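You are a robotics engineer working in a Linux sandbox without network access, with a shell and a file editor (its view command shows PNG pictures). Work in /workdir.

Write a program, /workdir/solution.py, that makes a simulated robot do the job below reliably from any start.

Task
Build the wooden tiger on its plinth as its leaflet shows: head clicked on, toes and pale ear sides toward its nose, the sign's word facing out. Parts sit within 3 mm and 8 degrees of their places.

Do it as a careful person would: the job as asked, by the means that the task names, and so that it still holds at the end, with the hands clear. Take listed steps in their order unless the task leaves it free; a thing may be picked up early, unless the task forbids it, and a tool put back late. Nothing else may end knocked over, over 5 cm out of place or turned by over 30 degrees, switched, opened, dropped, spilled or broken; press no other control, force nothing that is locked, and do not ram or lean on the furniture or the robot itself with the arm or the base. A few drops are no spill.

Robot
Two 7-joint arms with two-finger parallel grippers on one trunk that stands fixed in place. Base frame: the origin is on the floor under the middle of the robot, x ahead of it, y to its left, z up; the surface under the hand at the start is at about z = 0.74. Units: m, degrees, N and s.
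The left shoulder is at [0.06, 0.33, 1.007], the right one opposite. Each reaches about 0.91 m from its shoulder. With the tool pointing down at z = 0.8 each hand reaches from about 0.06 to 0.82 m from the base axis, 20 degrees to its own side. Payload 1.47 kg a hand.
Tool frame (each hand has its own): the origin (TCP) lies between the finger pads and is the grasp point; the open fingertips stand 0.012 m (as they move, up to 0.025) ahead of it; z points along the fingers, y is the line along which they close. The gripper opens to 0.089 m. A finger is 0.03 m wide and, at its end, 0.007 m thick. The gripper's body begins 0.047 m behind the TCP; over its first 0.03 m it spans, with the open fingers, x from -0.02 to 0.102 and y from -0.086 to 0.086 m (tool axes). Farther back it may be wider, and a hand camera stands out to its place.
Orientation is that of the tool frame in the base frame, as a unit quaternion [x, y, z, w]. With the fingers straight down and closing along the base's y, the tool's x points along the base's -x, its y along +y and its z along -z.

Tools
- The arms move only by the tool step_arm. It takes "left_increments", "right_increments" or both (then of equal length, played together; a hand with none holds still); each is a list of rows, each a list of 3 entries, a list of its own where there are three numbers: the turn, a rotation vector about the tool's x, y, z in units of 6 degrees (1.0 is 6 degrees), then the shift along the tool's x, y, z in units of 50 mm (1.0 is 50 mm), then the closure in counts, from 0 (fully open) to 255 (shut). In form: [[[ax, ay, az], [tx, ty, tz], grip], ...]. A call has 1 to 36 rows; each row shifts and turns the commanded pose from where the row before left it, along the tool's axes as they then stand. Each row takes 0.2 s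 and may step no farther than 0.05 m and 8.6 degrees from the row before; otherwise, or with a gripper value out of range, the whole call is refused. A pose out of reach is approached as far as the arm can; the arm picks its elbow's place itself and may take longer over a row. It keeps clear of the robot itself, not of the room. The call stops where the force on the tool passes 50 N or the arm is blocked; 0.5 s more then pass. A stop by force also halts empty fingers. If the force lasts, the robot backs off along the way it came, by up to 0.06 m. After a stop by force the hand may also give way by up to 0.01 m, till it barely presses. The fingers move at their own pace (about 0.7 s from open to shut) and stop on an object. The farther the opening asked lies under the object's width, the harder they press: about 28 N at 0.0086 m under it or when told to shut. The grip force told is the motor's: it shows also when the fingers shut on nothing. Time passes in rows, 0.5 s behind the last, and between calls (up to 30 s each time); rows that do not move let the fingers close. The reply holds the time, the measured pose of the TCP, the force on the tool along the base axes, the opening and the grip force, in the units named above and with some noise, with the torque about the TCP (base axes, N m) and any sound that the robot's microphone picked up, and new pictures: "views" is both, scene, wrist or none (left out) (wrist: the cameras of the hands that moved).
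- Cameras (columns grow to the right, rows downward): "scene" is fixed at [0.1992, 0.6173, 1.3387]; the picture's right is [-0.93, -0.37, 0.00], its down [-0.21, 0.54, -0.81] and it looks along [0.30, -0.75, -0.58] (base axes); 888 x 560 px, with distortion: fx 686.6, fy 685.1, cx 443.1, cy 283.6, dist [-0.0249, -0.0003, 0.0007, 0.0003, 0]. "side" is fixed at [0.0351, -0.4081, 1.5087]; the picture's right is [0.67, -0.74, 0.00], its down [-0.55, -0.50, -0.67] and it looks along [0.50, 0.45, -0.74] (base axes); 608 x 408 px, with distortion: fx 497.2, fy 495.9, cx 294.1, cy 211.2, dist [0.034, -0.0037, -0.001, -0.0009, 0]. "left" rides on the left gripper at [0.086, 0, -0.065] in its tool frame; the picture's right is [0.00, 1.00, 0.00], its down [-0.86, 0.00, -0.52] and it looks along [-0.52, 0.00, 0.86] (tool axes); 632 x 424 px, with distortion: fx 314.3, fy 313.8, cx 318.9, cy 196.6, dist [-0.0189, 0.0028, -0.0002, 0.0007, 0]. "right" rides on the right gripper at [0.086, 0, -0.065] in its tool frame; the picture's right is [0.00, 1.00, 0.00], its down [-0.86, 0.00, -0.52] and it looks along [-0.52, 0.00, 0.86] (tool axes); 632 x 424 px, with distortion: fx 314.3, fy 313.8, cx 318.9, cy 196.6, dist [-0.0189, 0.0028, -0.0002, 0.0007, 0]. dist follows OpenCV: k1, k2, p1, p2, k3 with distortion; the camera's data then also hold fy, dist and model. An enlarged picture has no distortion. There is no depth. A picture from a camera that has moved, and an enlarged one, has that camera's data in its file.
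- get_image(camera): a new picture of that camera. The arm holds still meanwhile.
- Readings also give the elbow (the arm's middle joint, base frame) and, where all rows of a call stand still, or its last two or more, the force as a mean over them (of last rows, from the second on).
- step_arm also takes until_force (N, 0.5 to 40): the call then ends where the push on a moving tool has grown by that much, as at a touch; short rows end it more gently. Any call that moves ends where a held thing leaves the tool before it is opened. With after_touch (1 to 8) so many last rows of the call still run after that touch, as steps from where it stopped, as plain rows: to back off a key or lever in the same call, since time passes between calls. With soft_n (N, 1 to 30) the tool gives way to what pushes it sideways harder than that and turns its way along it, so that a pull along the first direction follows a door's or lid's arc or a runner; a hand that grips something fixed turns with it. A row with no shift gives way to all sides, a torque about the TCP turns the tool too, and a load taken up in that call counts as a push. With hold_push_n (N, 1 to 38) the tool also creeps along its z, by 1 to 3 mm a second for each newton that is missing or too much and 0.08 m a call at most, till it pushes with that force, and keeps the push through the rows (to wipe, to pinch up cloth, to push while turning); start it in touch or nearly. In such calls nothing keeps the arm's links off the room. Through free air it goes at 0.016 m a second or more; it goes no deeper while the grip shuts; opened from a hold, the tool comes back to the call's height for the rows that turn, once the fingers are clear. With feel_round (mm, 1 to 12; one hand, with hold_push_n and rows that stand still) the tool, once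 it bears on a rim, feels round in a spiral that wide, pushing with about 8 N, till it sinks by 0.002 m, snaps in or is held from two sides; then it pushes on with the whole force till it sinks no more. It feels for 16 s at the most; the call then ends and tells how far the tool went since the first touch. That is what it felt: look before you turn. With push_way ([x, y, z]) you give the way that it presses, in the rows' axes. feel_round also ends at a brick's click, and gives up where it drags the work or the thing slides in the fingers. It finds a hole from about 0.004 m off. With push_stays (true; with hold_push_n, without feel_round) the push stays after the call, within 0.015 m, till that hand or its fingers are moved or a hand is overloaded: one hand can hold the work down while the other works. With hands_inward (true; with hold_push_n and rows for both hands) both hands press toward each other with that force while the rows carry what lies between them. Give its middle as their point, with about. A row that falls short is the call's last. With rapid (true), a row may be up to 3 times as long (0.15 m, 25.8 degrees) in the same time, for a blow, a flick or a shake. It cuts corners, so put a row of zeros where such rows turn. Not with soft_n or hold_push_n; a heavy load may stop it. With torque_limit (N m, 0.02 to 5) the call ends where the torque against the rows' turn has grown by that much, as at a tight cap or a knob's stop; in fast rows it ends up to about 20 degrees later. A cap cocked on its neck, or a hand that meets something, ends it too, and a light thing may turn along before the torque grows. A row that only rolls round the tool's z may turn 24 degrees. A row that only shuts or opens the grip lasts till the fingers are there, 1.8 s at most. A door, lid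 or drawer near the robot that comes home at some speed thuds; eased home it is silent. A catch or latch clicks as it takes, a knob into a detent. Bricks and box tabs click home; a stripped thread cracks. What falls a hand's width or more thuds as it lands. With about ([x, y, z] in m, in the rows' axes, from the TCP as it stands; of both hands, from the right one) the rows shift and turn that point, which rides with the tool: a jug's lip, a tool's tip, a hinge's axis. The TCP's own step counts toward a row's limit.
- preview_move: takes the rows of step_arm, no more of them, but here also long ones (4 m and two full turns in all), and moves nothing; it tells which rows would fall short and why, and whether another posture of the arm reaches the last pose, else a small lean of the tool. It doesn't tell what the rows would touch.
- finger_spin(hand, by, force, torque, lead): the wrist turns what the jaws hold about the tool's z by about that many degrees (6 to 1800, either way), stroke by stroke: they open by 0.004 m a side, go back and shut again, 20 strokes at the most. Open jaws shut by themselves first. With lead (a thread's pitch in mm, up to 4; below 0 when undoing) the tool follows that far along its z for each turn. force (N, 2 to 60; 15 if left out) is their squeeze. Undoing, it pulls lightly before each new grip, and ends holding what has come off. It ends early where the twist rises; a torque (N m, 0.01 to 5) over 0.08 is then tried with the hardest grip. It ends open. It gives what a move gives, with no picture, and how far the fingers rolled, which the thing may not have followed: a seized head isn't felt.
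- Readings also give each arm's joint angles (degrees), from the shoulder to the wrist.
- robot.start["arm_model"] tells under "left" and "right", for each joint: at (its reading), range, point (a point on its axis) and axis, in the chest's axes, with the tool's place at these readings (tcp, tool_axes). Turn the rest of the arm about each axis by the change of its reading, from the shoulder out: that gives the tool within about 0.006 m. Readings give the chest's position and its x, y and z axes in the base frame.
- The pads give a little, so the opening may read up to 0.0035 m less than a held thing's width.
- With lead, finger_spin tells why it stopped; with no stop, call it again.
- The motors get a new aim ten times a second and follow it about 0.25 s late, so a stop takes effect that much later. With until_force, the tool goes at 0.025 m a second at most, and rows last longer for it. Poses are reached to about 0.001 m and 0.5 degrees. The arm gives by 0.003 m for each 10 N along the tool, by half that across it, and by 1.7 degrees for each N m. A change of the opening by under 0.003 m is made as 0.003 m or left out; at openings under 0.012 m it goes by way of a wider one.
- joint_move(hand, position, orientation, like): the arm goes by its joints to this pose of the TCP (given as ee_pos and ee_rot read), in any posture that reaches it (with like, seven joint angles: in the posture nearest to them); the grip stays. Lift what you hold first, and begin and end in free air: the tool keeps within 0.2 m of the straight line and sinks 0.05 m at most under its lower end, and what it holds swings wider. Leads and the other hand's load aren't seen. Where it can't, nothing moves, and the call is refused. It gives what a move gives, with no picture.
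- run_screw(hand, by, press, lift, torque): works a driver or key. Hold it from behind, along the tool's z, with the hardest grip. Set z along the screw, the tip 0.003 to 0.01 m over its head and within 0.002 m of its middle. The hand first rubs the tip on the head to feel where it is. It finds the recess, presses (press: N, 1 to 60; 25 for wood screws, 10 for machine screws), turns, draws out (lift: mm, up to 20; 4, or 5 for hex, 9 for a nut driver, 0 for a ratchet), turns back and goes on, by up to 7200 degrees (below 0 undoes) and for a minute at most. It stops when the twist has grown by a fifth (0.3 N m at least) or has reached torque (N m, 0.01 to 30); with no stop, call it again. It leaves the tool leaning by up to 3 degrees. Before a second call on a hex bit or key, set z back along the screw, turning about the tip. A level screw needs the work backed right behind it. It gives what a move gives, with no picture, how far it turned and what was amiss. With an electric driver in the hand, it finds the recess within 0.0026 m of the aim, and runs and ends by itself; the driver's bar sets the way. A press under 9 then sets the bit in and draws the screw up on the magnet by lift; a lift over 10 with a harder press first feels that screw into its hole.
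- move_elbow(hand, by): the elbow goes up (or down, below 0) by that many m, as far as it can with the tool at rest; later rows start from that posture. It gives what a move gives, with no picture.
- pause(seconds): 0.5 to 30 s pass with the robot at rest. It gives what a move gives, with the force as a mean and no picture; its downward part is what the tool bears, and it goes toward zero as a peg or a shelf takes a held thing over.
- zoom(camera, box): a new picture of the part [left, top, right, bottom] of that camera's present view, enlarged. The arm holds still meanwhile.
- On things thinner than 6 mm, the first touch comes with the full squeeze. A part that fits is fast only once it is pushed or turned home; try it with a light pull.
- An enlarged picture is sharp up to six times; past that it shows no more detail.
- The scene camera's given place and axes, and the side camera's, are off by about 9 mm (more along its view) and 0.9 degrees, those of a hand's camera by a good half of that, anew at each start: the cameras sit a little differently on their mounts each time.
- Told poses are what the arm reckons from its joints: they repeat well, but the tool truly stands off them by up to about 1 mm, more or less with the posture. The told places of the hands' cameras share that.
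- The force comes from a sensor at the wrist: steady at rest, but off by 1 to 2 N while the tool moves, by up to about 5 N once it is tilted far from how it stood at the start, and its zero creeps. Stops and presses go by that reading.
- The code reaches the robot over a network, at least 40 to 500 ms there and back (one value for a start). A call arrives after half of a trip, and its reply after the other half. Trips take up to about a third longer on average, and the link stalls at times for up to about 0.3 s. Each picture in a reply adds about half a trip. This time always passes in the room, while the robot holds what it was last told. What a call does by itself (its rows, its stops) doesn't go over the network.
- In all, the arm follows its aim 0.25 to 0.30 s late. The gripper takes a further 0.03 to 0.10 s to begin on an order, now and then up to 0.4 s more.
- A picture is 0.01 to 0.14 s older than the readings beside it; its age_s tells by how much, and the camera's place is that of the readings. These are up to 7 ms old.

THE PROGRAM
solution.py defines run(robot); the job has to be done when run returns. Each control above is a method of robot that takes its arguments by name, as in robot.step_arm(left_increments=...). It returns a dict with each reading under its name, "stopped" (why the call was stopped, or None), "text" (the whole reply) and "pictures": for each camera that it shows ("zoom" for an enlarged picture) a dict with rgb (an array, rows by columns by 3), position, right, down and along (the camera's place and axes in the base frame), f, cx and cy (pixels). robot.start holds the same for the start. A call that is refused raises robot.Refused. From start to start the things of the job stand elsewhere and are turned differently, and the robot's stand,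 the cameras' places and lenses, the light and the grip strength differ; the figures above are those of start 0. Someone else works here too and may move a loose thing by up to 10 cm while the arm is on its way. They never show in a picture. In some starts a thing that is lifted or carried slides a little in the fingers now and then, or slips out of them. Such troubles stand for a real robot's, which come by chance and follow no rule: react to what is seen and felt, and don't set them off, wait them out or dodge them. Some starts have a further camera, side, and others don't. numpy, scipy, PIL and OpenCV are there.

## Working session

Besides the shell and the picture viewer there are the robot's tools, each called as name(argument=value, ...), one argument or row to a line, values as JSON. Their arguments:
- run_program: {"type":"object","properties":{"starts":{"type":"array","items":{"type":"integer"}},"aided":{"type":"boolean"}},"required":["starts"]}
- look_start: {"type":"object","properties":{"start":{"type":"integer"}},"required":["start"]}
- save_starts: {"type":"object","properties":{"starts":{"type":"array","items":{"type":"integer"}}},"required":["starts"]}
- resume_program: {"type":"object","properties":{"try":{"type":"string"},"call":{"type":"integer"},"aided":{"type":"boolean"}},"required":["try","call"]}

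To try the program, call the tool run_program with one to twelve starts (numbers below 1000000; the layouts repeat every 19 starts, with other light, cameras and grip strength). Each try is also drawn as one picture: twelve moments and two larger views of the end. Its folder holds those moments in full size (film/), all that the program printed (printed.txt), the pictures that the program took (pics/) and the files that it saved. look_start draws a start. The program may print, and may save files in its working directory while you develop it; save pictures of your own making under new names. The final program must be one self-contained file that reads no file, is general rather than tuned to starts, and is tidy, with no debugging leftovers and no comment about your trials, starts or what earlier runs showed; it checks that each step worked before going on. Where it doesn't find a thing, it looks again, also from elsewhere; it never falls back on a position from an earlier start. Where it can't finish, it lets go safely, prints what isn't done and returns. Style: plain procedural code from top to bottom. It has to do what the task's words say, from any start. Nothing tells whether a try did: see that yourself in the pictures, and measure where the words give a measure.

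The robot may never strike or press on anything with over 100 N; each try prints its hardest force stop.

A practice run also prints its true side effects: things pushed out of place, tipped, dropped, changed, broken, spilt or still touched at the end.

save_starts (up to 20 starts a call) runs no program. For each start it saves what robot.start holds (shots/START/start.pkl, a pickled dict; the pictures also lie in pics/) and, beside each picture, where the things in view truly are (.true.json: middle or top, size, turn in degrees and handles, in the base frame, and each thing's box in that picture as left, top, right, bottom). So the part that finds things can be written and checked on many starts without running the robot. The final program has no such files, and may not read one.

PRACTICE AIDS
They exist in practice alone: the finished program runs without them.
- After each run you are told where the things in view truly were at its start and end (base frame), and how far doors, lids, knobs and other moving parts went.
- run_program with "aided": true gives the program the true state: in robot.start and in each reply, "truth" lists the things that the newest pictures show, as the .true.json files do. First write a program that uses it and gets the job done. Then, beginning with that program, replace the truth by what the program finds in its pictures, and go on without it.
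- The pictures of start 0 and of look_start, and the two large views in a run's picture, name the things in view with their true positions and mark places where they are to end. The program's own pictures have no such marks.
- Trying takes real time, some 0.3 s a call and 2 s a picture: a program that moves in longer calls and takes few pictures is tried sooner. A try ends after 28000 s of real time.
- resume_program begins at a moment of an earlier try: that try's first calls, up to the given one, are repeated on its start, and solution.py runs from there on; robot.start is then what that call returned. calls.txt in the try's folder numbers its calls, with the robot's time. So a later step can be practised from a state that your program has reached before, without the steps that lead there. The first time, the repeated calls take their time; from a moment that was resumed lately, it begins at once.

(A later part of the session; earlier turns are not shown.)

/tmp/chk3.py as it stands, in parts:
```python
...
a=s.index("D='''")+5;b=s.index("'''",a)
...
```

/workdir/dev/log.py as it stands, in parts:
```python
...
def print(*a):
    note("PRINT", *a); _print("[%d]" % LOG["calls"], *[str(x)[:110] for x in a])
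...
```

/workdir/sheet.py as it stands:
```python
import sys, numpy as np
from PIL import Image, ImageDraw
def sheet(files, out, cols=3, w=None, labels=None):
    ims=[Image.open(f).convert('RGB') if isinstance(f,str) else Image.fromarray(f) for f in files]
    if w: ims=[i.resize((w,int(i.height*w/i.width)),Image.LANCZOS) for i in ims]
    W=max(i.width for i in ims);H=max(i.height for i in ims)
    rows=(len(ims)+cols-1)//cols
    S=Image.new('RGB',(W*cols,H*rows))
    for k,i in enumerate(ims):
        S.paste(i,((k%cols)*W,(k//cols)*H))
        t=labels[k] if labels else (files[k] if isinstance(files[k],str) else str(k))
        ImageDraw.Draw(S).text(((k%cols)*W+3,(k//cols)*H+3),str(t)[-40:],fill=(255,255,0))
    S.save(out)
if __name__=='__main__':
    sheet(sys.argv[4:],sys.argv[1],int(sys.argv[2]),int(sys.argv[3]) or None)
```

run_program(
  starts=[197,202,204,205,206,207],
)

```text
start 197: the program ran to its end; ended at 693 s after 418 calls; force stops 0; side effects: none; picture: runs/047_start197/film.png
truly, at the start (base frame, m): tiger plinth middle [0.368, -0.071, 0.751], turned 86.0 degrees; front leg middle [0.443, 0.078, 0.774], turned 16.0 degrees; front leg middle [0.524, 0.128, 0.774], turned -147.0 degrees; hind leg middle [0.382, 0.252, 0.774], turned 6.0 degrees; hind leg middle [0.373, 0.138, 0.774], turned 162.0 degrees; tiger body middle [0.558, 0.254, 0.779], turned 152.0 degrees; neck ruff middle [0.348, -0.27, 0.747], turned 95.0 degrees; tiger ear middle [0.525, -0.113, 0.763], turned -80.0 degrees; tiger ear middle [0.534, -0.162, 0.763], turned -80.0 degrees; tiger tail middle [0.52, -0.27, 0.747], turned -85.0 degrees; name sign middle [0.483, -0.176, 0.761], turned -80.0 degrees; tiger head middle [0.493, -0.01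, 0.763], turned -122.0 degrees; long rose stem middle [0.556, -0.388, 0.832], turned -90.0 degrees; short rose stem middle [0.495, -0.39, 0.812], turned -90.0 degrees; leaf sprig middle [0.435, -0.39, 0.795], turned -90.0 degrees; leaf sprig middle [0.375, -0.39, 0.795], turned -90.0 degrees
truly, at the end (base frame, m): tiger plinth middle [0.368, -0.071, 0.751], turned 86.0 degrees; front leg middle [0.332, -0.125, 0.788], turned 86.0 degrees; front leg middle [0.367, -0.127, 0.788], turned 86.0 degrees; hind leg middle [0.374, -0.031, 0.788], turned 86.0 degrees; hind leg middle [0.34, -0.028, 0.788], turned 86.0 degrees; tiger body middle [0.354, -0.071, 0.851], turned 86.0 degrees; neck ruff middle [0.351, -0.119, 0.871], turned 64.0 degrees; tiger ear middle [0.366, -0.116, 0.931], turned 87.0 degrees; tiger ear middle [0.335, -0.114, 0.931], turned 87.0 degrees; tiger tail middle [0.359, -0.006, 0.896], turned 86.0 degrees; name sign middle [0.408, -0.074, 0.771], turned 86.0 degrees; tiger head middle [0.35, -0.126, 0.902], turned 86.0 degrees; leaf sprig middle [0.375, -0.39, 0.795], turned -90.0 degrees; leaf sprig middle [0.435, -0.45, 0.795], turned -90.0 degrees; leaf sprig middle [0.435, -0.39, 0.795], turned -90.0 degrees; short rose stem middle [0.495, -0.45, 0.812], turned -90.0 degrees
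The tiger is built.

start 202: the program ran to its end; ended at 794 s after 389 calls; force stops 0; side effects: none; picture: runs/047_start202/film.png
truly, at the start (base frame, m): tiger plinth middle [0.464, 0.014, 0.751], turned 121.0 degrees; front leg middle [0.295, 0.208, 0.774], turned 67.0 degrees; front leg middle [0.453, 0.168, 0.774], turned 171.0 degrees; hind leg middle [0.357, -0.156, 0.774], turned 32.0 degrees; hind leg middle [0.392, 0.188, 0.774], turned 39.0 degrees; tiger body middle [0.485, 0.274, 0.779], turned -75.0 degrees; neck ruff middle [0.295, 0.126, 0.747], turned 162.0 degrees; tiger ear middle [0.48, -0.145, 0.763], turned -82.0 degrees; tiger ear middle [0.487, -0.195, 0.763], turned -82.0 degrees; tiger tail middle [0.276, -0.2, 0.748], turned 118.0 degrees; name sign middle [0.435, -0.207, 0.761], turned -82.0 degrees; tiger head middle [0.272, -0.03, 0.763], turned 129.0 degrees; long rose stem middle [0.506, -0.388, 0.832], turned -90.0 degrees; short rose stem middle [0.445, -0.39, 0.812], turned -90.0 degrees; leaf sprig middle [0.385, -0.39, 0.795], turned -90.0 degrees; leaf sprig middle [0.325, -0.39, 0.795], turned -90.0 degrees
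truly, at the end (base frame, m): tiger plinth middle [0.464, 0.014, 0.751], turned 121.0 degrees; front leg middle [0.495, -0.033, 0.788], turned 121.0 degrees; front leg middle [0.465, -0.05, 0.788], turned 121.0 degrees; hind leg middle [0.445, 0.051, 0.788], turned 121.0 degrees; hind leg middle [0.415, 0.033, 0.788], turned 121.0 degrees; tiger body middle [0.451, 0.007, 0.851], turned 120.0 degrees; neck ruff middle [0.476, -0.033, 0.871], turned 35.0 degrees; tiger ear middle [0.487, -0.023, 0.931], turned 121.0 degrees; tiger ear middle [0.46, -0.039, 0.931], turned 120.0 degrees; tiger tail middle [0.419, 0.063, 0.896], turned 120.0 degrees; name sign middle [0.498, 0.034, 0.771], turned 121.0 degrees; tiger head middle [0.479, -0.04, 0.902], turned 120.0 degrees; leaf sprig middle [0.325, -0.39, 0.795], turned -90.0 degrees; leaf sprig middle [0.385, -0.45, 0.795], turned -90.0 degrees; leaf sprig middle [0.385, -0.39, 0.795], turned -90.0 degrees; short rose stem middle [0.445, -0.45, 0.812], turned -90.0 degrees
truly, parts that move: light switch rocker turns from -7 (shut) to 7 (open) degrees: 7 at the start, 7 to 7 on the way, 7 at the end
The tiger is built.

start 204: the program ran to its end; ended at 1584 s after 804 calls; force stops 0; side effects: none; picture: runs/047_start204/film.png
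truly, at the start (base frame, m): tiger plinth middle [0.542, 0.181, 0.751], turned -84.0 degrees; front leg middle [0.33, 0.074, 0.774], turned -143.0 degrees; front leg middle [0.443, 0.037, 0.774], turned 172.0 degrees; hind leg middle [0.552, 0.395, 0.774], turned -151.0 degrees; hind leg middle [0.36, 0.242, 0.774], turned 139.0 degrees; tiger body middle [0.437, 0.377, 0.779], turned -110.0 degrees; neck ruff middle [0.302, -0.172, 0.747], turned -119.0 degrees; tiger ear middle [0.593, 0.008, 0.763], turned -110.0 degrees; tiger ear middle [0.576, -0.04, 0.763], turned -110.0 degrees; tiger tail middle [0.425, 0.22, 0.748], turned -1.0 degrees; name sign middle [0.525, -0.026, 0.761], turned -110.0 degrees; tiger head middle [0.386, -0.073, 0.763], turned 147.0 degrees; long rose stem middle [0.555, -0.239, 0.832], turned -90.0 degrees; parts stand middle [0.551, -0.036, 0.748], turned -110.0 degrees; short rose stem middle [0.495, -0.24, 0.812], turned -90.0 degrees; leaf sprig middle [0.435, -0.24, 0.795], turned -90.0 degrees
truly, at the end (base frame, m): tiger plinth middle [0.543, 0.181, 0.751], turned -84.0 degrees; front leg middle [0.535, 0.236, 0.788], turned -84.0 degrees; front leg middle [0.569, 0.24, 0.788], turned -84.0 degrees; hind leg middle [0.546, 0.14, 0.788], turned -84.0 degrees; hind leg middle [0.58, 0.143, 0.788], turned -84.0 degrees; tiger body middle [0.559, 0.183, 0.851], turned -83.0 degrees; neck ruff middle [0.554, 0.23, 0.871], turned -120.0 degrees; tiger ear middle [0.569, 0.229, 0.931], turned -84.0 degrees; tiger ear middle [0.539, 0.225, 0.931], turned -85.0 degrees; tiger tail middle [0.566, 0.119, 0.896], turned -84.0 degrees; name sign middle [0.503, 0.177, 0.771], turned -83.0 degrees; tiger head middle [0.553, 0.237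, 0.902], turned -83.0 degrees; moss block middle [0.335, -0.49, 0.758], turned -90.0 degrees; leaf sprig middle [0.435, -0.3, 0.795], turned -90.0 degrees; long planter middle [0.46, -0.49, 0.771], turned -90.0 degrees; leaf sprig middle [0.375, -0.24, 0.795], turned -90.0 degrees
Taking stock, since the hind leg slipped out of the fingers.
Taking stock, since the fingers met something on their way to the hind leg.
Taking stock, since the hind leg slipped out of the fingers.
The tiger is built.

start 205: the program ran to its end; ended at 647 s after 372 calls; force stops 0; side effects: none; picture: runs/047_start205/film.png
truly, at the start (base frame, m): tiger plinth middle [0.531, 0.064, 0.751], turned -40.0 degrees; front leg middle [0.362, 0.098, 0.774], turned 17.0 degrees; front leg middle [0.407, 0.324, 0.774], turned 77.0 degrees; hind leg middle [0.414, 0.232, 0.774], turned 153.0 degrees; hind leg middle [0.489, 0.33, 0.774], turned 28.0 degrees; tiger body middle [0.617, 0.28, 0.779], turned -111.0 degrees; neck ruff middle [0.459, -0.144, 0.747], turned -37.0 degrees; tiger ear middle [0.638, -0.096, 0.763], turned -95.0 degrees; tiger ear middle [0.633, -0.145, 0.763], turned -95.0 degrees; tiger tail middle [0.495, -0.239, 0.747], turned 16.0 degrees; name sign middle [0.58, -0.146, 0.761], turned -95.0 degrees; tiger head middle [0.372, -0.19, 0.763], turned 82.0 degrees; leaf sprig middle [0.425, -0.34, 0.795], turned -90.0 degrees; leaf sprig middle [0.485, -0.34, 0.795], turned -90.0 degrees; short rose stem middle [0.545, -0.34, 0.812], turned -90.0 degrees; long rose stem middle [0.605, -0.338, 0.832], turned -90.0 degrees
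truly, at the end (base frame, m): tiger plinth middle [0.531, 0.064, 0.751], turned -40.0 degrees; front leg middle [0.509, 0.124, 0.788], turned -40.0 degrees; front leg middle [0.487, 0.098, 0.788], turned -40.0 degrees; hind leg middle [0.562, 0.036, 0.788], turned -40.0 degrees; hind leg middle [0.584, 0.062, 0.788], turned -40.0 degrees; tiger body middle [0.541, 0.076, 0.851], turned -40.0 degrees; neck ruff middle [0.505, 0.107, 0.871], turned -160.0 degrees; tiger ear middle [0.497, 0.092, 0.931], turned -39.0 degrees; tiger ear middle [0.517, 0.117, 0.931], turned -38.0 degrees; tiger tail middle [0.591, 0.035, 0.896], turned -39.0 degrees; name sign middle [0.506, 0.033, 0.771], turned -40.0 degrees; tiger head middle [0.498, 0.111, 0.902], turned -39.0 degrees; leaf sprig middle [0.425, -0.34, 0.795], turned -90.0 degrees; leaf sprig middle [0.485, -0.4, 0.795], turned -90.0 degrees; moss block middle [0.385, -0.59, 0.758], turned -90.0 degrees; leaf sprig middle [0.485, -0.34, 0.795], turned -90.0 degrees
truly, parts that move: light switch rocker turns from -7 (shut) to 7 (open) degrees: 7 at the start, 7 to 7 on the way, 7 at the end
The tiger is built.

start 206: the program ran to its end; ended at 820 s after 407 calls; force stops 0; side effects: none; picture: runs/047_start206/film.png
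truly, at the start (base frame, m): tiger plinth middle [0.509, 0.085, 0.751], turned -1.0 degrees; front leg middle [0.367, 0.295, 0.774], turned 54.0 degrees; front leg middle [0.454, 0.265, 0.774], turned 59.0 degrees; hind leg middle [0.393, 0.225, 0.774], turned 68.0 degrees; hind leg middle [0.375, 0.394, 0.774], turned 72.0 degrees; tiger body middle [0.566, 0.298, 0.779], turned -122.0 degrees; neck ruff middle [0.608, -0.041, 0.747], turned -21.0 degrees; tiger ear middle [0.517, -0.069, 0.763], turned -89.0 degrees; tiger ear middle [0.517, -0.119, 0.763], turned -89.0 degrees; tiger tail middle [0.589, -0.209, 0.747], turned -107.0 degrees; name sign middle [0.464, -0.125, 0.761], turned -89.0 degrees; tiger head middle [0.321, -0.148, 0.763], turned 126.0 degrees; long rose stem middle [0.555, -0.288, 0.832], turned -90.0 degrees; short rose stem middle [0.495, -0.29, 0.812], turned -90.0 degrees; leaf sprig middle [0.435, -0.29, 0.795], turned -90.0 degrees; leaf sprig middle [0.375, -0.29, 0.795], turned -90.0 degrees
truly, at the end (base frame, m): tiger plinth middle [0.509, 0.085, 0.751], turned -1.0 degrees; front leg middle [0.454, 0.083, 0.788], turned -1.0 degrees; front leg middle [0.454, 0.117, 0.788], turned -1.0 degrees; hind leg middle [0.551, 0.116, 0.788], turned -1.0 degrees; hind leg middle [0.551, 0.082, 0.788], turned -1.0 degrees; tiger body middle [0.51, 0.098, 0.851], turned 0.0 degrees; neck ruff middle [0.462, 0.099, 0.871], turned -39.0 degrees; tiger ear middle [0.466, 0.114, 0.931], turned 0.0 degrees; tiger ear middle [0.466, 0.083, 0.931], turned 0.0 degrees; tiger tail middle [0.574, 0.098, 0.896], turned -1.0 degrees; name sign middle [0.509, 0.044, 0.771], turned -1.0 degrees; tiger head middle [0.455, 0.099, 0.902], turned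 -1.0 degrees; moss block middle [0.335, -0.54, 0.758], turned -90.0 degrees; leaf sprig middle [0.435, -0.35, 0.795], turned -90.0 degrees; leaf sprig middle [0.375, -0.29, 0.795], turned -90.0 degrees; short rose stem middle [0.495, -0.35, 0.812], turned -90.0 degrees
truly, parts that move: light switch rocker turns from -7 (shut) to 7 (open) degrees: 7 at the start, 7 to 7 on the way, 7 at the end
The tiger is built.

start 207: the program ran to its end; ended at 731 s after 436 calls; force stops 0; side effects: none; picture: runs/047_start207/film.png
truly, at the start (base frame, m): tiger plinth middle [0.495, 0.06, 0.751], turned -90.0 degrees; front leg middle [0.465, 0.218, 0.774], turned -179.0 degrees; front leg middle [0.635, 0.11, 0.774], turned -110.0 degrees; hind leg middle [0.353, 0.195, 0.774], turned -76.0 degrees; hind leg middle [0.349, 0.119, 0.774], turned 6.0 degrees; tiger body middle [0.604, 0.264, 0.779], turned 77.0 degrees; neck ruff middle [0.423, -0.201, 0.747], turned 63.0 degrees; tiger ear middle [0.625, -0.133, 0.763], turned -84.0 degrees; tiger ear middle [0.63, -0.183, 0.763], turned -84.0 degrees; tiger tail middle [0.62, -0.012, 0.747], turned -119.0 degrees; name sign middle [0.578, -0.193, 0.761], turned -84.0 degrees; tiger head middle [0.38, 0.038, 0.763], turned -115.0 degrees; leaf sprig middle [0.485, -0.34, 0.795], turned -90.0 degrees; short rose stem middle [0.545, -0.34, 0.812], turned -90.0 degrees; long rose stem middle [0.605, -0.338, 0.832], turned -90.0 degrees; leaf sprig middle [0.425, -0.34, 0.795], turned -90.0 degrees
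truly, at the end (base frame, m): tiger plinth middle [0.495, 0.06, 0.751], turned -90.0 degrees; front leg middle [0.528, 0.116, 0.788], turned -90.0 degrees; front leg middle [0.493, 0.116, 0.788], turned -90.0 degrees; hind leg middle [0.493, 0.019, 0.788], turned -90.0 degrees; hind leg middle [0.528, 0.019, 0.788], turned -90.0 degrees; tiger body middle [0.511, 0.061, 0.851], turned -91.0 degrees; neck ruff middle [0.511, 0.109, 0.871], turned -124.0 degrees; tiger ear middle [0.527, 0.105, 0.931], turned -90.0 degrees; tiger ear middle [0.496, 0.104, 0.931], turned -90.0 degrees; tiger tail middle [0.51, -0.004, 0.896], turned -91.0 degrees; name sign middle [0.456, 0.06, 0.771], turned -90.0 degrees; tiger head middle [0.511, 0.116, 0.902], turned -90.0 degrees; leaf sprig middle [0.425, -0.34, 0.795], turned -90.0 degrees; leaf sprig middle [0.485, -0.4, 0.795], turned -90.0 degrees; moss block middle [0.385, -0.59, 0.758], turned -90.0 degrees; leaf sprig middle [0.485, -0.34, 0.795], turned -90.0 degrees
truly, parts that move: light switch rocker turns from -7 (shut) to 7 (open) degrees: 7 at the start, 7 to 7 on the way, 7 at the end
The tiger is built.
```

```bash
cat /tmp/chk3.py; cd /workdir; export OMP_NUM_THREADS=1; python /tmp/chk3.py <<EOF
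197 368 -71 86 332 -125 367 -127 374 -31 340 -28 354 -71 351 -119 366 -116 335 -114 359 -6 408 -74 350 -126
202 464 14 121 495 -33 465 -50 445 51 415 33 451 7 476 -33 487 -23 460 -39 419 63 498 34 479 -40
204 543 181 -84 535 236 569 240 546 140 580 143 559 183 554 230 569 229 539 225 566 119 503 177 553 237
205 531 64 -40 509 124 487 98 562 36 584 62 541 76 505 107 497 92 517 117 591 35 506 33 498 111
206 509 85 -1 454 83 454 117 551 116 551 82 510 98 462 99 466 114 466 83 574 98 509 44 455 99
207 495 60 -90 528 116 493 116 493 19 528 19 511 61 511 109 527 105 496 104 510 -4 456 60 511 116
EOF
```

```text
import sys
s=open('/tmp/chk2.py').read()
a=s.index("D='''")+5;b=s.index("'''",a)
s=s[:a]+sys.stdin.read().strip()+s[b:]
s=s.replace("print({k:","nom['tail'][0][0]+=1\nprint({k:")
exec(s)
{'front leg': [[-56.3, 32.0], [-56.3, -2.1]], 'hind leg': [[41.0, 32.0], [41.0, -2.1]], 'body': [[-0.4, 15.0]], 'ruff': [[-48.4, 15.0]], 'head': [[-55.9, 15.0]], 'ear': [[-44.4, 30.5], [-44.4, -0.5]], 'tail': [[63.9, 15.0]], 'sign': [[0.0, -41.0]]}Traceback (most recent call last):
  File "/tmp/chk3.py", line 6, in <module>
    exec(s)
    ~~~~^^^
  File "<string>", line 17, in <module>
ValueError: cannot reshape array of size 25 into shape (3)
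```

View /workdir/runs/047_start204/film.png

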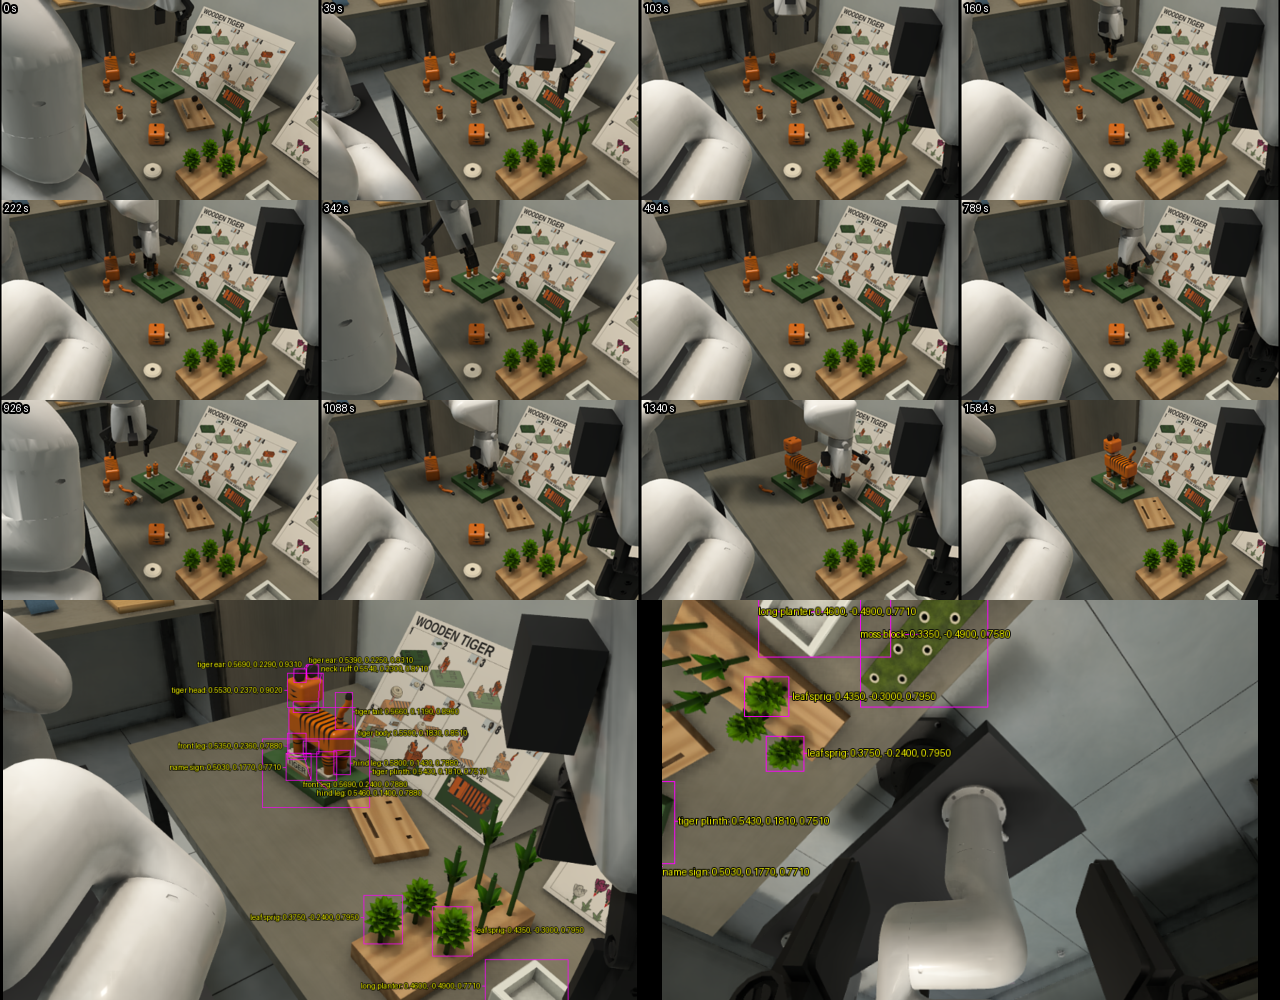

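```bash
cd /workdir; export OMP_NUM_THREADS=1; python /tmp/chk3.py <<EOF
197 368 -71 86 332 -125 86 367 -127 86 374 -31 86 340 -28 86 354 -71 86 351 -119 64 366 -116 87 335 -114 87 359 -6 86 408 -74 86 350 -126 86
202 464 14 121 495 -33 121 465 -50 121 445 51 121 415 33 121 451 7 120 476 -33 35 487 -23 121 460 -39 120 419 63 120 498 34 121 479 -40 120
204 543 181 -84 535 236 -84 569 240 -84 546 140 -84 580 143 -84 559 183 -83 554 230 -120 569 229 -84 539 225 -85 566 119 -84 503 177 -83 553 237 -83
205 531 64 -40 509 124 -40 487 98 -40 562 36 -40 584 62 -40 541 76 -40 505 107 -160 497 92 -39 517 117 -38 591 35 -39 506 33 -40 498 111 -39
206 509 85 -1 454 83 -1 454 117 -1 551 116 -1 551 82 -1 510 98 0 462 99 -39 466 114 0 466 83 0 574 98 -1 509 44 -1 455 99 -1
207 495 60 -90 528 116 -90 493 116 -90 493 19 -90 528 19 -90 511 61 -91 511 109 -124 527 105 -90 496 104 -90 510 -4 -91 456 60 -90 511 116 -90
EOF
```

```text
{'front leg': [[-56.3, 32.0], [-56.3, -2.1]], 'hind leg': [[41.0, 32.0], [41.0, -2.1]], 'body': [[-0.4, 15.0]], 'ruff': [[-48.4, 15.0]], 'head': [[-55.9, 15.0]], 'ear': [[-44.4, 30.5], [-44.4, -0.5]], 'tail': [[63.9, 15.0]], 'sign': [[0.0, -41.0]]}
[[-0.6, -1.0], [-0.2, -0.9], [0.3, -1.5]] 197 max 1.5 mm (ruff), 1 deg
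[[1.1, -0.3], [1.9, -0.0], [1.3, -1.7]] 202 max 2.2 mm (ruff), 1 deg
[[0.1, 1.1], [1.3, 0.8], [0.1, 1.4]] 204 max 1.5 mm (head), 1 deg
[[0.3, 0.6], [0.4, -0.2], [0.7, 1.4]] 205 max 1.5 mm (tail), 2 deg
[[1.2, -2.0], [1.7, -1.9], [0.8, -0.9]] 206 max 2.7 mm (ear), 1 deg
[[-0.6, 1.0], [-0.1, 1.0], [0.1, -0.0]] 207 max 2.0 mm (sign), 1 deg
front leg [ 0.5 -0.2] [0.4 0.5]
hind leg [0.4 0.1] [0.5 0.7]
body [ 0.3 -0.1] [0.7 1.1]
ruff [ 0.6 -0.2] [0.9 1.3]
ear [0.2 0. ] [0.7 1.2]
tail [ 0.5 -0.2] [0.4 1.2]
sign [0.1 1.1] [0.5 0.6]
head [ 0.8 -0.2] [0.8 1. ]
```

run_program(
  starts=[209,210,211,213,214,215,217],
)

```text
start 209: the program ran to its end; ended at 729 s after 414 calls; force stops 0; side effects: none; picture: runs/048_start209/film.png
truly, at the start (base frame, m): tiger plinth middle [0.551, 0.07, 0.751], turned -178.0 degrees; front leg middle [0.665, -0.043, 0.774], turned -51.0 degrees; front leg middle [0.397, 0.057, 0.774], turned 2.0 degrees; hind leg middle [0.596, 0.196, 0.774], turned -33.0 degrees; hind leg middle [0.525, 0.191, 0.774], turned -106.0 degrees; tiger body middle [0.413, 0.214, 0.779], turned -14.0 degrees; neck ruff middle [0.578, -0.079, 0.747], turned -157.0 degrees; tiger ear middle [0.599, -0.173, 0.763], turned -75.0 degrees; tiger ear middle [0.612, -0.221, 0.763], turned -75.0 degrees; tiger tail middle [0.42, -0.274, 0.748], turned -44.0 degrees; name sign middle [0.562, -0.24, 0.761], turned -75.0 degrees; tiger head middle [0.442, -0.109, 0.763], turned 151.0 degrees; leaf sprig middle [0.425, -0.39, 0.795], turned -90.0 degrees; leaf sprig middle [0.485, -0.39, 0.795], turned -90.0 degrees; parts stand middle [0.589, -0.232, 0.748], turned -75.0 degrees; short rose stem middle [0.545, -0.39, 0.812], turned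 -90.0 degrees
truly, at the end (base frame, m): tiger plinth middle [0.552, 0.069, 0.751], turned -178.0 degrees; front leg middle [0.608, 0.074, 0.788], turned -178.0 degrees; front leg middle [0.609, 0.039, 0.788], turned -178.0 degrees; hind leg middle [0.511, 0.069, 0.788], turned -177.0 degrees; hind leg middle [0.513, 0.035, 0.788], turned -178.0 degrees; tiger body middle [0.554, 0.054, 0.851], turned -177.0 degrees; neck ruff middle [0.602, 0.057, 0.871], turned -110.0 degrees; tiger ear middle [0.597, 0.071, 0.931], turned -177.0 degrees; tiger ear middle [0.599, 0.041, 0.931], turned -176.0 degrees; tiger tail middle [0.489, 0.051, 0.896], turned -178.0 degrees; name sign middle [0.55, 0.109, 0.771], turned -178.0 degrees; tiger head middle [0.609, 0.057, 0.902], turned -177.0 degrees; leaf sprig middle [0.425, -0.39, 0.795], turned -90.0 degrees; leaf sprig middle [0.485, -0.45, 0.795], turned -90.0 degrees; leaf sprig middle [0.485, -0.39, 0.795], turned -90.0 degrees; moss block middle [0.385, -0.64, 0.758], turned -90.0 degrees
The tiger is built.

start 210: the program ran to its end; ended at 893 s after 424 calls; force stops 0; side effects: none; picture: runs/048_start210/film.png
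truly, at the start (base frame, m): tiger plinth middle [0.408, 0.161, 0.751], turned -91.0 degrees; front leg middle [0.544, 0.433, 0.774], turned -105.0 degrees; front leg middle [0.303, 0.246, 0.774], turned -134.0 degrees; hind leg middle [0.524, 0.156, 0.774], turned -159.0 degrees; hind leg middle [0.309, 0.347, 0.774], turned -139.0 degrees; tiger body middle [0.443, 0.358, 0.779], turned -126.0 degrees; neck ruff middle [0.545, 0.051, 0.747], turned 14.0 degrees; tiger ear middle [0.452, -0.02, 0.763], turned -87.0 degrees; tiger ear middle [0.455, -0.07, 0.763], turned -87.0 degrees; tiger tail middle [0.334, -0.117, 0.747], turned 174.0 degrees; name sign middle [0.403, -0.078, 0.761], turned -87.0 degrees; tiger head middle [0.255, 0.01, 0.763], turned 16.0 degrees; long rose stem middle [0.505, -0.239, 0.832], turned -90.0 degrees; short rose stem middle [0.445, -0.24, 0.812], turned -90.0 degrees; leaf sprig middle [0.385, -0.24, 0.795], turned -90.0 degrees; long rose stem middle [0.506, -0.299, 0.832], turned -90.0 degrees
truly, at the end (base frame, m): tiger plinth middle [0.408, 0.161, 0.751], turned -91.0 degrees; front leg middle [0.442, 0.216, 0.788], turned -91.0 degrees; front leg middle [0.408, 0.218, 0.788], turned -91.0 degrees; hind leg middle [0.441, 0.119, 0.788], turned -91.0 degrees; hind leg middle [0.406, 0.12, 0.788], turned -91.0 degrees; tiger body middle [0.425, 0.161, 0.851], turned -91.0 degrees; neck ruff middle [0.425, 0.209, 0.871], turned -68.0 degrees; tiger ear middle [0.441, 0.205, 0.931], turned -90.0 degrees; tiger ear middle [0.41, 0.206, 0.931], turned -89.0 degrees; tiger tail middle [0.424, 0.097, 0.896], turned -91.0 degrees; name sign middle [0.368, 0.161, 0.771], turned -91.0 degrees; tiger head middle [0.425, 0.216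, 0.902], turned -90.0 degrees; moss block middle [0.285, -0.49, 0.758], turned -90.0 degrees; leaf sprig middle [0.385, -0.3, 0.795], turned -90.0 degrees; long planter middle [0.41, -0.49, 0.771], turned -90.0 degrees; short rose stem middle [0.445, -0.3, 0.812], turned -90.0 degrees
Taking stock, since the sign slipped out of the fingers.
The tiger is built.

start 211: the program ran to its end; ended at 768 s after 419 calls; force stops 0; side effects: none; picture: runs/048_start211/film.png
truly, at the start (base frame, m): tiger plinth middle [0.555, 0.077, 0.751], turned 173.0 degrees; front leg middle [0.359, 0.111, 0.774], turned -32.0 degrees; front leg middle [0.372, 0.227, 0.774], turned 92.0 degrees; hind leg middle [0.499, 0.245, 0.774], turned 177.0 degrees; hind leg middle [0.491, 0.321, 0.774], turned 53.0 degrees; tiger body middle [0.602, 0.288, 0.779], turned -117.0 degrees; neck ruff middle [0.699, -0.224, 0.747], turned -154.0 degrees; tiger ear middle [0.59, -0.1, 0.763], turned -90.0 degrees; tiger ear middle [0.59, -0.15, 0.763], turned -90.0 degrees; tiger tail middle [0.644, -0.054, 0.748], turned 129.0 degrees; name sign middle [0.537, -0.155, 0.761], turned -90.0 degrees; tiger head middle [0.445, -0.066, 0.763], turned 58.0 degrees; leaf sprig middle [0.425, -0.34, 0.795], turned -90.0 degrees; leaf sprig middle [0.485, -0.34, 0.795], turned -90.0 degrees; short rose stem middle [0.545, -0.34, 0.812], turned -90.0 degrees; long rose stem middle [0.605, -0.338, 0.832], turned -90.0 degrees
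truly, at the end (base frame, m): tiger plinth middle [0.555, 0.076, 0.751], turned 173.0 degrees; front leg middle [0.607, 0.037, 0.788], turned 173.0 degrees; front leg middle [0.611, 0.071, 0.788], turned 173.0 degrees; hind leg middle [0.511, 0.049, 0.788], turned 173.0 degrees; hind leg middle [0.515, 0.083, 0.788], turned 174.0 degrees; tiger body middle [0.554, 0.061, 0.851], turned 174.0 degrees; neck ruff middle [0.602, 0.055, 0.871], turned -21.0 degrees; tiger ear middle [0.597, 0.041, 0.931], turned 174.0 degrees; tiger ear middle [0.6, 0.071, 0.931], turned 175.0 degrees; tiger tail middle [0.491, 0.068, 0.896], turned 173.0 degrees; name sign middle [0.559, 0.116, 0.771], turned 173.0 degrees; tiger head middle [0.609, 0.055, 0.902], turned 174.0 degrees; leaf sprig middle [0.425, -0.34, 0.795], turned -90.0 degrees; leaf sprig middle [0.485, -0.4, 0.795], turned -90.0 degrees; moss block middle [0.385, -0.59, 0.758], turned -90.0 degrees; leaf sprig middle [0.485, -0.34, 0.795], turned -90.0 degrees
truly, parts that move: light switch rocker turns from -7 (shut) to 7 (open) degrees: 7 at the start, 7 to 7 on the way, 7 at the end
The tiger is built.

start 213: the program ran to its end; ended at 846 s after 483 calls; force stops 0; side effects: none; picture: runs/048_start213/film.png
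truly, at the start (base frame, m): tiger plinth middle [0.422, 0.103, 0.751], turned 92.0 degrees; front leg middle [0.345, 0.344, 0.774], turned 59.0 degrees; front leg middle [0.249, 0.344, 0.774], turned 158.0 degrees; hind leg middle [0.283, 0.264, 0.774], turned 169.0 degrees; hind leg middle [0.469, 0.28, 0.774], turned 141.0 degrees; tiger body middle [0.608, 0.292, 0.779], turned 127.0 degrees; neck ruff middle [0.272, -0.169, 0.747], turned -140.0 degrees; tiger ear middle [0.501, -0.06, 0.763], turned -88.0 degrees; tiger ear middle [0.503, -0.11, 0.763], turned -88.0 degrees; tiger tail middle [0.36, -0.053, 0.747], turned -95.0 degrees; name sign middle [0.45, -0.117, 0.761], turned -88.0 degrees; tiger head middle [0.277, 0.167, 0.763], turned -141.0 degrees; long rose stem middle [0.505, -0.339, 0.832], turned -90.0 degrees; parts stand middle [0.478, -0.116, 0.748], turned -88.0 degrees; short rose stem middle [0.445, -0.34, 0.812], turned -90.0 degrees; leaf sprig middle [0.385, -0.34, 0.795], turned -90.0 degrees
truly, at the end (base frame, m): tiger plinth middle [0.422, 0.103, 0.751], turned 92.0 degrees; front leg middle [0.392, 0.046, 0.788], turned 92.0 degrees; front leg middle [0.426, 0.048, 0.788], turned 92.0 degrees; hind leg middle [0.422, 0.145, 0.788], turned 92.0 degrees; hind leg middle [0.388, 0.143, 0.788], turned 92.0 degrees; tiger body middle [0.408, 0.103, 0.851], turned 92.0 degrees; neck ruff middle [0.41, 0.055, 0.871], turned 174.0 degrees; tiger ear middle [0.425, 0.06, 0.931], turned 93.0 degrees; tiger ear middle [0.394, 0.059, 0.931], turned 93.0 degrees; tiger tail middle [0.406, 0.167, 0.896], turned 92.0 degrees; name sign middle [0.462, 0.105, 0.771], turned 92.0 degrees; tiger head middle [0.41, 0.048, 0.902], turned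 93.0 degrees; leaf sprig middle [0.385, -0.4, 0.795], turned -90.0 degrees; leaf sprig middle [0.325, -0.34, 0.795], turned -90.0 degrees; short rose stem middle [0.445, -0.4, 0.812], turned -90.0 degrees; leaf sprig middle [0.385, -0.34, 0.795], turned -90.0 degrees
Taking stock, since the body is not where it was.
The tiger is built.

start 214: the program ran to its end; ended at 734 s after 417 calls; force stops 0; side effects: none; picture: runs/048_start214/film.png
truly, at the start (base frame, m): tiger plinth middle [0.422, 0.146, 0.751], turned -89.0 degrees; front leg middle [0.267, -0.003, 0.774], turned 178.0 degrees; front leg middle [0.293, 0.398, 0.774], turned -124.0 degrees; hind leg middle [0.389, 0.353, 0.774], turned -69.0 degrees; hind leg middle [0.293, 0.265, 0.774], turned -165.0 degrees; tiger body middle [0.494, 0.349, 0.779], turned 107.0 degrees; neck ruff middle [0.543, 0.157, 0.747], turned -2.0 degrees; tiger ear middle [0.477, -0.09, 0.763], turned -120.0 degrees; tiger ear middle [0.452, -0.133, 0.763], turned -120.0 degrees; tiger tail middle [0.546, 0.027, 0.747], turned 6.0 degrees; name sign middle [0.404, -0.111, 0.761], turned -120.0 degrees; tiger head middle [0.286, 0.165, 0.763], turned -99.0 degrees; parts stand middle [0.428, -0.125, 0.748], turned -120.0 degrees; long rose stem middle [0.505, -0.289, 0.832], turned -90.0 degrees; short rose stem middle [0.445, -0.29, 0.812], turned -90.0 degrees; leaf sprig middle [0.385, -0.29, 0.795], turned -90.0 degrees
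truly, at the end (base frame, m): tiger plinth middle [0.422, 0.147, 0.751], turned -89.0 degrees; front leg middle [0.454, 0.204, 0.788], turned -89.0 degrees; front leg middle [0.42, 0.203, 0.788], turned -89.0 degrees; hind leg middle [0.455, 0.107, 0.788], turned -89.0 degrees; hind leg middle [0.421, 0.106, 0.788], turned -89.0 degrees; tiger body middle [0.439, 0.148, 0.851], turned -89.0 degrees; neck ruff middle [0.438, 0.195, 0.871], turned 129.0 degrees; tiger ear middle [0.423, 0.192, 0.931], turned -91.0 degrees; tiger ear middle [0.454, 0.191, 0.931], turned -90.0 degrees; tiger tail middle [0.439, 0.083, 0.896], turned -90.0 degrees; name sign middle [0.383, 0.146, 0.771], turned -89.0 degrees; tiger head middle [0.438, 0.203, 0.902], turned -89.0 degrees; leaf sprig middle [0.385, -0.35, 0.795], turned -90.0 degrees; moss block middle [0.285, -0.54, 0.758], turned -90.0 degrees; leaf sprig middle [0.325, -0.29, 0.795], turned -90.0 degrees; short rose stem middle [0.445, -0.35, 0.812], turned -90.0 degrees
truly, parts that move: light switch rocker turns from -7 (shut) to 7 (open) degrees: 7 at the start, 7 to 7 on the way, 7 at the end
The tiger is built.

start 215: the program ran to its end; ended at 786 s after 413 calls; force stops 0; side effects: none; picture: runs/048_start215/film.png
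truly, at the start (base frame, m): tiger plinth middle [0.488, 0.037, 0.751], turned 0.0 degrees; front leg middle [0.276, 0.328, 0.774], turned 129.0 degrees; front leg middle [0.405, 0.335, 0.774], turned 162.0 degrees; hind leg middle [0.461, 0.211, 0.774], turned -39.0 degrees; hind leg middle [0.284, 0.262, 0.774], turned 14.0 degrees; tiger body middle [0.579, 0.337, 0.779], turned -170.0 degrees; neck ruff middle [0.33, 0.118, 0.747], turned -30.0 degrees; tiger ear middle [0.525, -0.123, 0.763], turned -77.0 degrees; tiger ear middle [0.536, -0.172, 0.763], turned -77.0 degrees; tiger tail middle [0.34, -0.009, 0.748], turned -151.0 degrees; name sign middle [0.486, -0.189, 0.761], turned -77.0 degrees; tiger head middle [0.346, -0.228, 0.763], turned 146.0 degrees; long rose stem middle [0.505, -0.339, 0.832], turned -90.0 degrees; short rose stem middle [0.445, -0.34, 0.812], turned -90.0 degrees; parts stand middle [0.513, -0.182, 0.748], turned -77.0 degrees; leaf sprig middle [0.385, -0.34, 0.795], turned -90.0 degrees
truly, at the end (base frame, m): tiger plinth middle [0.488, 0.037, 0.751], turned 0.0 degrees; front leg middle [0.432, 0.035, 0.788], turned 0.0 degrees; front leg middle [0.432, 0.069, 0.788], turned 0.0 degrees; hind leg middle [0.529, 0.069, 0.788], turned 0.0 degrees; hind leg middle [0.529, 0.034, 0.788], turned 0.0 degrees; tiger body middle [0.487, 0.052, 0.851], turned 0.0 degrees; neck ruff middle [0.439, 0.052, 0.871], turned 159.0 degrees; tiger ear middle [0.443, 0.067, 0.931], turned 1.0 degrees; tiger ear middle [0.443, 0.036, 0.931], turned 1.0 degrees; tiger tail middle [0.553, 0.052, 0.896], turned 0.0 degrees; name sign middle [0.487, -0.004, 0.771], turned 0.0 degrees; tiger head middle [0.432, 0.051, 0.902], turned 0.0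 degrees; leaf sprig middle [0.385, -0.4, 0.795], turned -90.0 degrees; leaf sprig middle [0.325, -0.34, 0.795], turned -90.0 degrees; short rose stem middle [0.445, -0.4, 0.812], turned -90.0 degrees; leaf sprig middle [0.385, -0.34, 0.795], turned -90.0 degrees
truly, parts that move: light switch rocker turns from -7 (shut) to 7 (open) degrees: 7 at the start, 7 to 7 on the way, 7 at the end
The tiger is built.

start 217: the program ran to its end; ended at 734 s after 396 calls; force stops 0; side effects: none; picture: runs/048_start217/film.png
truly, at the start (base frame, m): tiger plinth middle [0.412, 0.13, 0.751], turned -84.0 degrees; front leg middle [0.37, 0.293, 0.774], turned 72.0 degrees; front leg middle [0.341, 0.407, 0.774], turned 169.0 degrees; hind leg middle [0.52, 0.085, 0.774], turned -136.0 degrees; hind leg middle [0.282, 0.102, 0.774], turned 136.0 degrees; tiger body middle [0.457, 0.374, 0.779], turned 1.0 degrees; neck ruff middle [0.326, -0.039, 0.747], turned 171.0 degrees; tiger ear middle [0.537, -0.092, 0.763], turned -102.0 degrees; tiger ear middle [0.527, -0.141, 0.763], turned -102.0 degrees; tiger tail middle [0.23, -0.027, 0.747], turned 129.0 degrees; name sign middle [0.474, -0.134, 0.761], turned -102.0 degrees; tiger head middle [0.304, -0.147, 0.763], turned -178.0 degrees; long rose stem middle [0.505, -0.289, 0.832], turned -90.0 degrees; short rose stem middle [0.445, -0.29, 0.812], turned -90.0 degrees; leaf sprig middle [0.385, -0.29, 0.795], turned -90.0 degrees; long rose stem middle [0.506, -0.349, 0.832], turned -90.0 degrees
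truly, at the end (base frame, m): tiger plinth middle [0.412, 0.13, 0.751], turned -84.0 degrees; front leg middle [0.439, 0.188, 0.788], turned -84.0 degrees; front leg middle [0.405, 0.185, 0.788], turned -84.0 degrees; hind leg middle [0.448, 0.092, 0.788], turned -84.0 degrees; hind leg middle [0.414, 0.089, 0.788], turned -84.0 degrees; tiger body middle [0.428, 0.132, 0.851], turned -84.0 degrees; neck ruff middle [0.423, 0.179, 0.871], turned 126.0 degrees; tiger ear middle [0.439, 0.177, 0.931], turned -81.0 degrees; tiger ear middle [0.408, 0.174, 0.931], turned -84.0 degrees; tiger tail middle [0.434, 0.068, 0.896], turned -85.0 degrees; name sign middle [0.373, 0.126, 0.771], turned -84.0 degrees; tiger head middle [0.423, 0.186, 0.902], turned -84.0 degrees; leaf sprig middle [0.385, -0.35, 0.795], turned -90.0 degrees; moss block middle [0.285, -0.54, 0.758], turned -90.0 degrees; leaf sprig middle [0.325, -0.29, 0.795], turned -90.0 degrees; short rose stem middle [0.445, -0.35, 0.812], turned -90.0 degrees
The tiger is built.
```

```bash
cd /workdir; export OMP_NUM_THREADS=1; python /tmp/chk3.py <<EOF
209 552 69 -178 608 74 -178 609 39 -178 511 69 -177 513 35 -178 554 54 -177 602 57 -110 597 71 -177 599 41 -176 489 51 -178 550 109 -178 609 57 -177
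210 408 161 -91 442 216 -91 408 218 -91 441 119 -91 406 120 -91 425 161 -91 425 209 -68 441 205 -90 410 206 -89 424 97 -91 368 161 -91 425 216 -90
211 555 76 173 607 37 173 611 71 173 511 49 173 515 83 174 554 61 174 602 55 -21 597 41 174 600 71 175 491 68 173 559 116 173 609 55 174
213 422 103 92 392 46 92 426 48 92 422 145 92 388 143 92 408 103 92 410 55 174 425 60 93 394 59 93 406 167 92 462 105 92 410 48 93
214 422 147 -89 454 204 -89 420 203 -89 455 107 -89 421 106 -89 439 148 -89 438 195 129 423 192 -91 454 191 -90 439 83 -90 383 146 -89 438 203 -89
215 488 37 0 432 35 0 432 69 0 529 69 0 529 34 0 487 52 0 439 52 159 443 67 1 443 36 1 553 52 0 487 -4 0 432 51 0
217 412 130 -84 439 188 -84 405 185 -84 448 92 -84 414 89 -84 428 132 -84 423 179 126 439 177 -81 408 174 -84 434 68 -85 373 126 -84 423 186 -84
EOF
ls runs/047_start204/pics | wc -l; python - <<'EOF'
import sys; sys.path.insert(0,'/workdir')
from sheet import sheet
import numpy as np, glob
from PIL import Image
ims=[];lab=[]
for d in sorted(glob.glob('/workdir/runs/04[78]_start*')):
    f=sorted(glob.glob(d+'/film/*.png'))[-1]
    ims.append(np.array(Image.open(f).convert('RGB'))); lab.append(d[-3:])
print(ims[0].shape)
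sheet(ims,'/workdir/pics/a.png',4,480,lab)
EOF
```

```text
{'front leg': [[-56.3, 32.0], [-56.3, -2.1]], 'hind leg': [[41.0, 32.0], [41.0, -2.1]], 'body': [[-0.4, 15.0]], 'ruff': [[-48.4, 15.0]], 'head': [[-55.9, 15.0]], 'ear': [[-44.4, 30.5], [-44.4, -0.5]], 'tail': [[63.9, 15.0]], 'sign': [[0.0, -41.0]]}
[[-1.1, 0.1], [-0.6, -1.0], [-0.3, 0.8]] 209 max 1.8 mm (ear), 2 deg
[[0.1, 2.0], [0.6, 1.0], [-0.2, 2.1]] 210 max 2.1 mm (tail), 2 deg
[[-0.4, 0.0], [-0.3, -0.7], [-1.4, 0.7]] 211 max 1.8 mm (ear), 2 deg
[[0.9, -1.0], [1.4, -1.1], [0.6, -1.2]] 213 max 1.7 mm (head), 1 deg
[[-0.3, 2.0], [0.2, 2.0], [0.4, 0.9]] 214 max 2.5 mm (ear), 2 deg
[[-0.6, 0.0], [-0.1, -1.0], [1.1, 0.0]] 215 max 1.1 mm (tail), 1 deg
[[0.1, 1.1], [1.4, 1.8], [0.0, 0.4]] 217 max 2.2 mm (head), 3 deg
front leg [0.3 0.4] [0.5 0.6]
hind leg [0.  0.3] [0.5 0.6]
body [-0.2  0.6] [0.6 1.1]
ruff [-0.   0.2] [0.8 1.1]
ear [-0.2  0.4] [0.9 1.2]
tail [0.  0.5] [0.7 0.9]
sign [0.3 1.1] [0.6 0.6]
head [0.4 0.1] [0.7 1.3]
446
(400, 640, 3)
```

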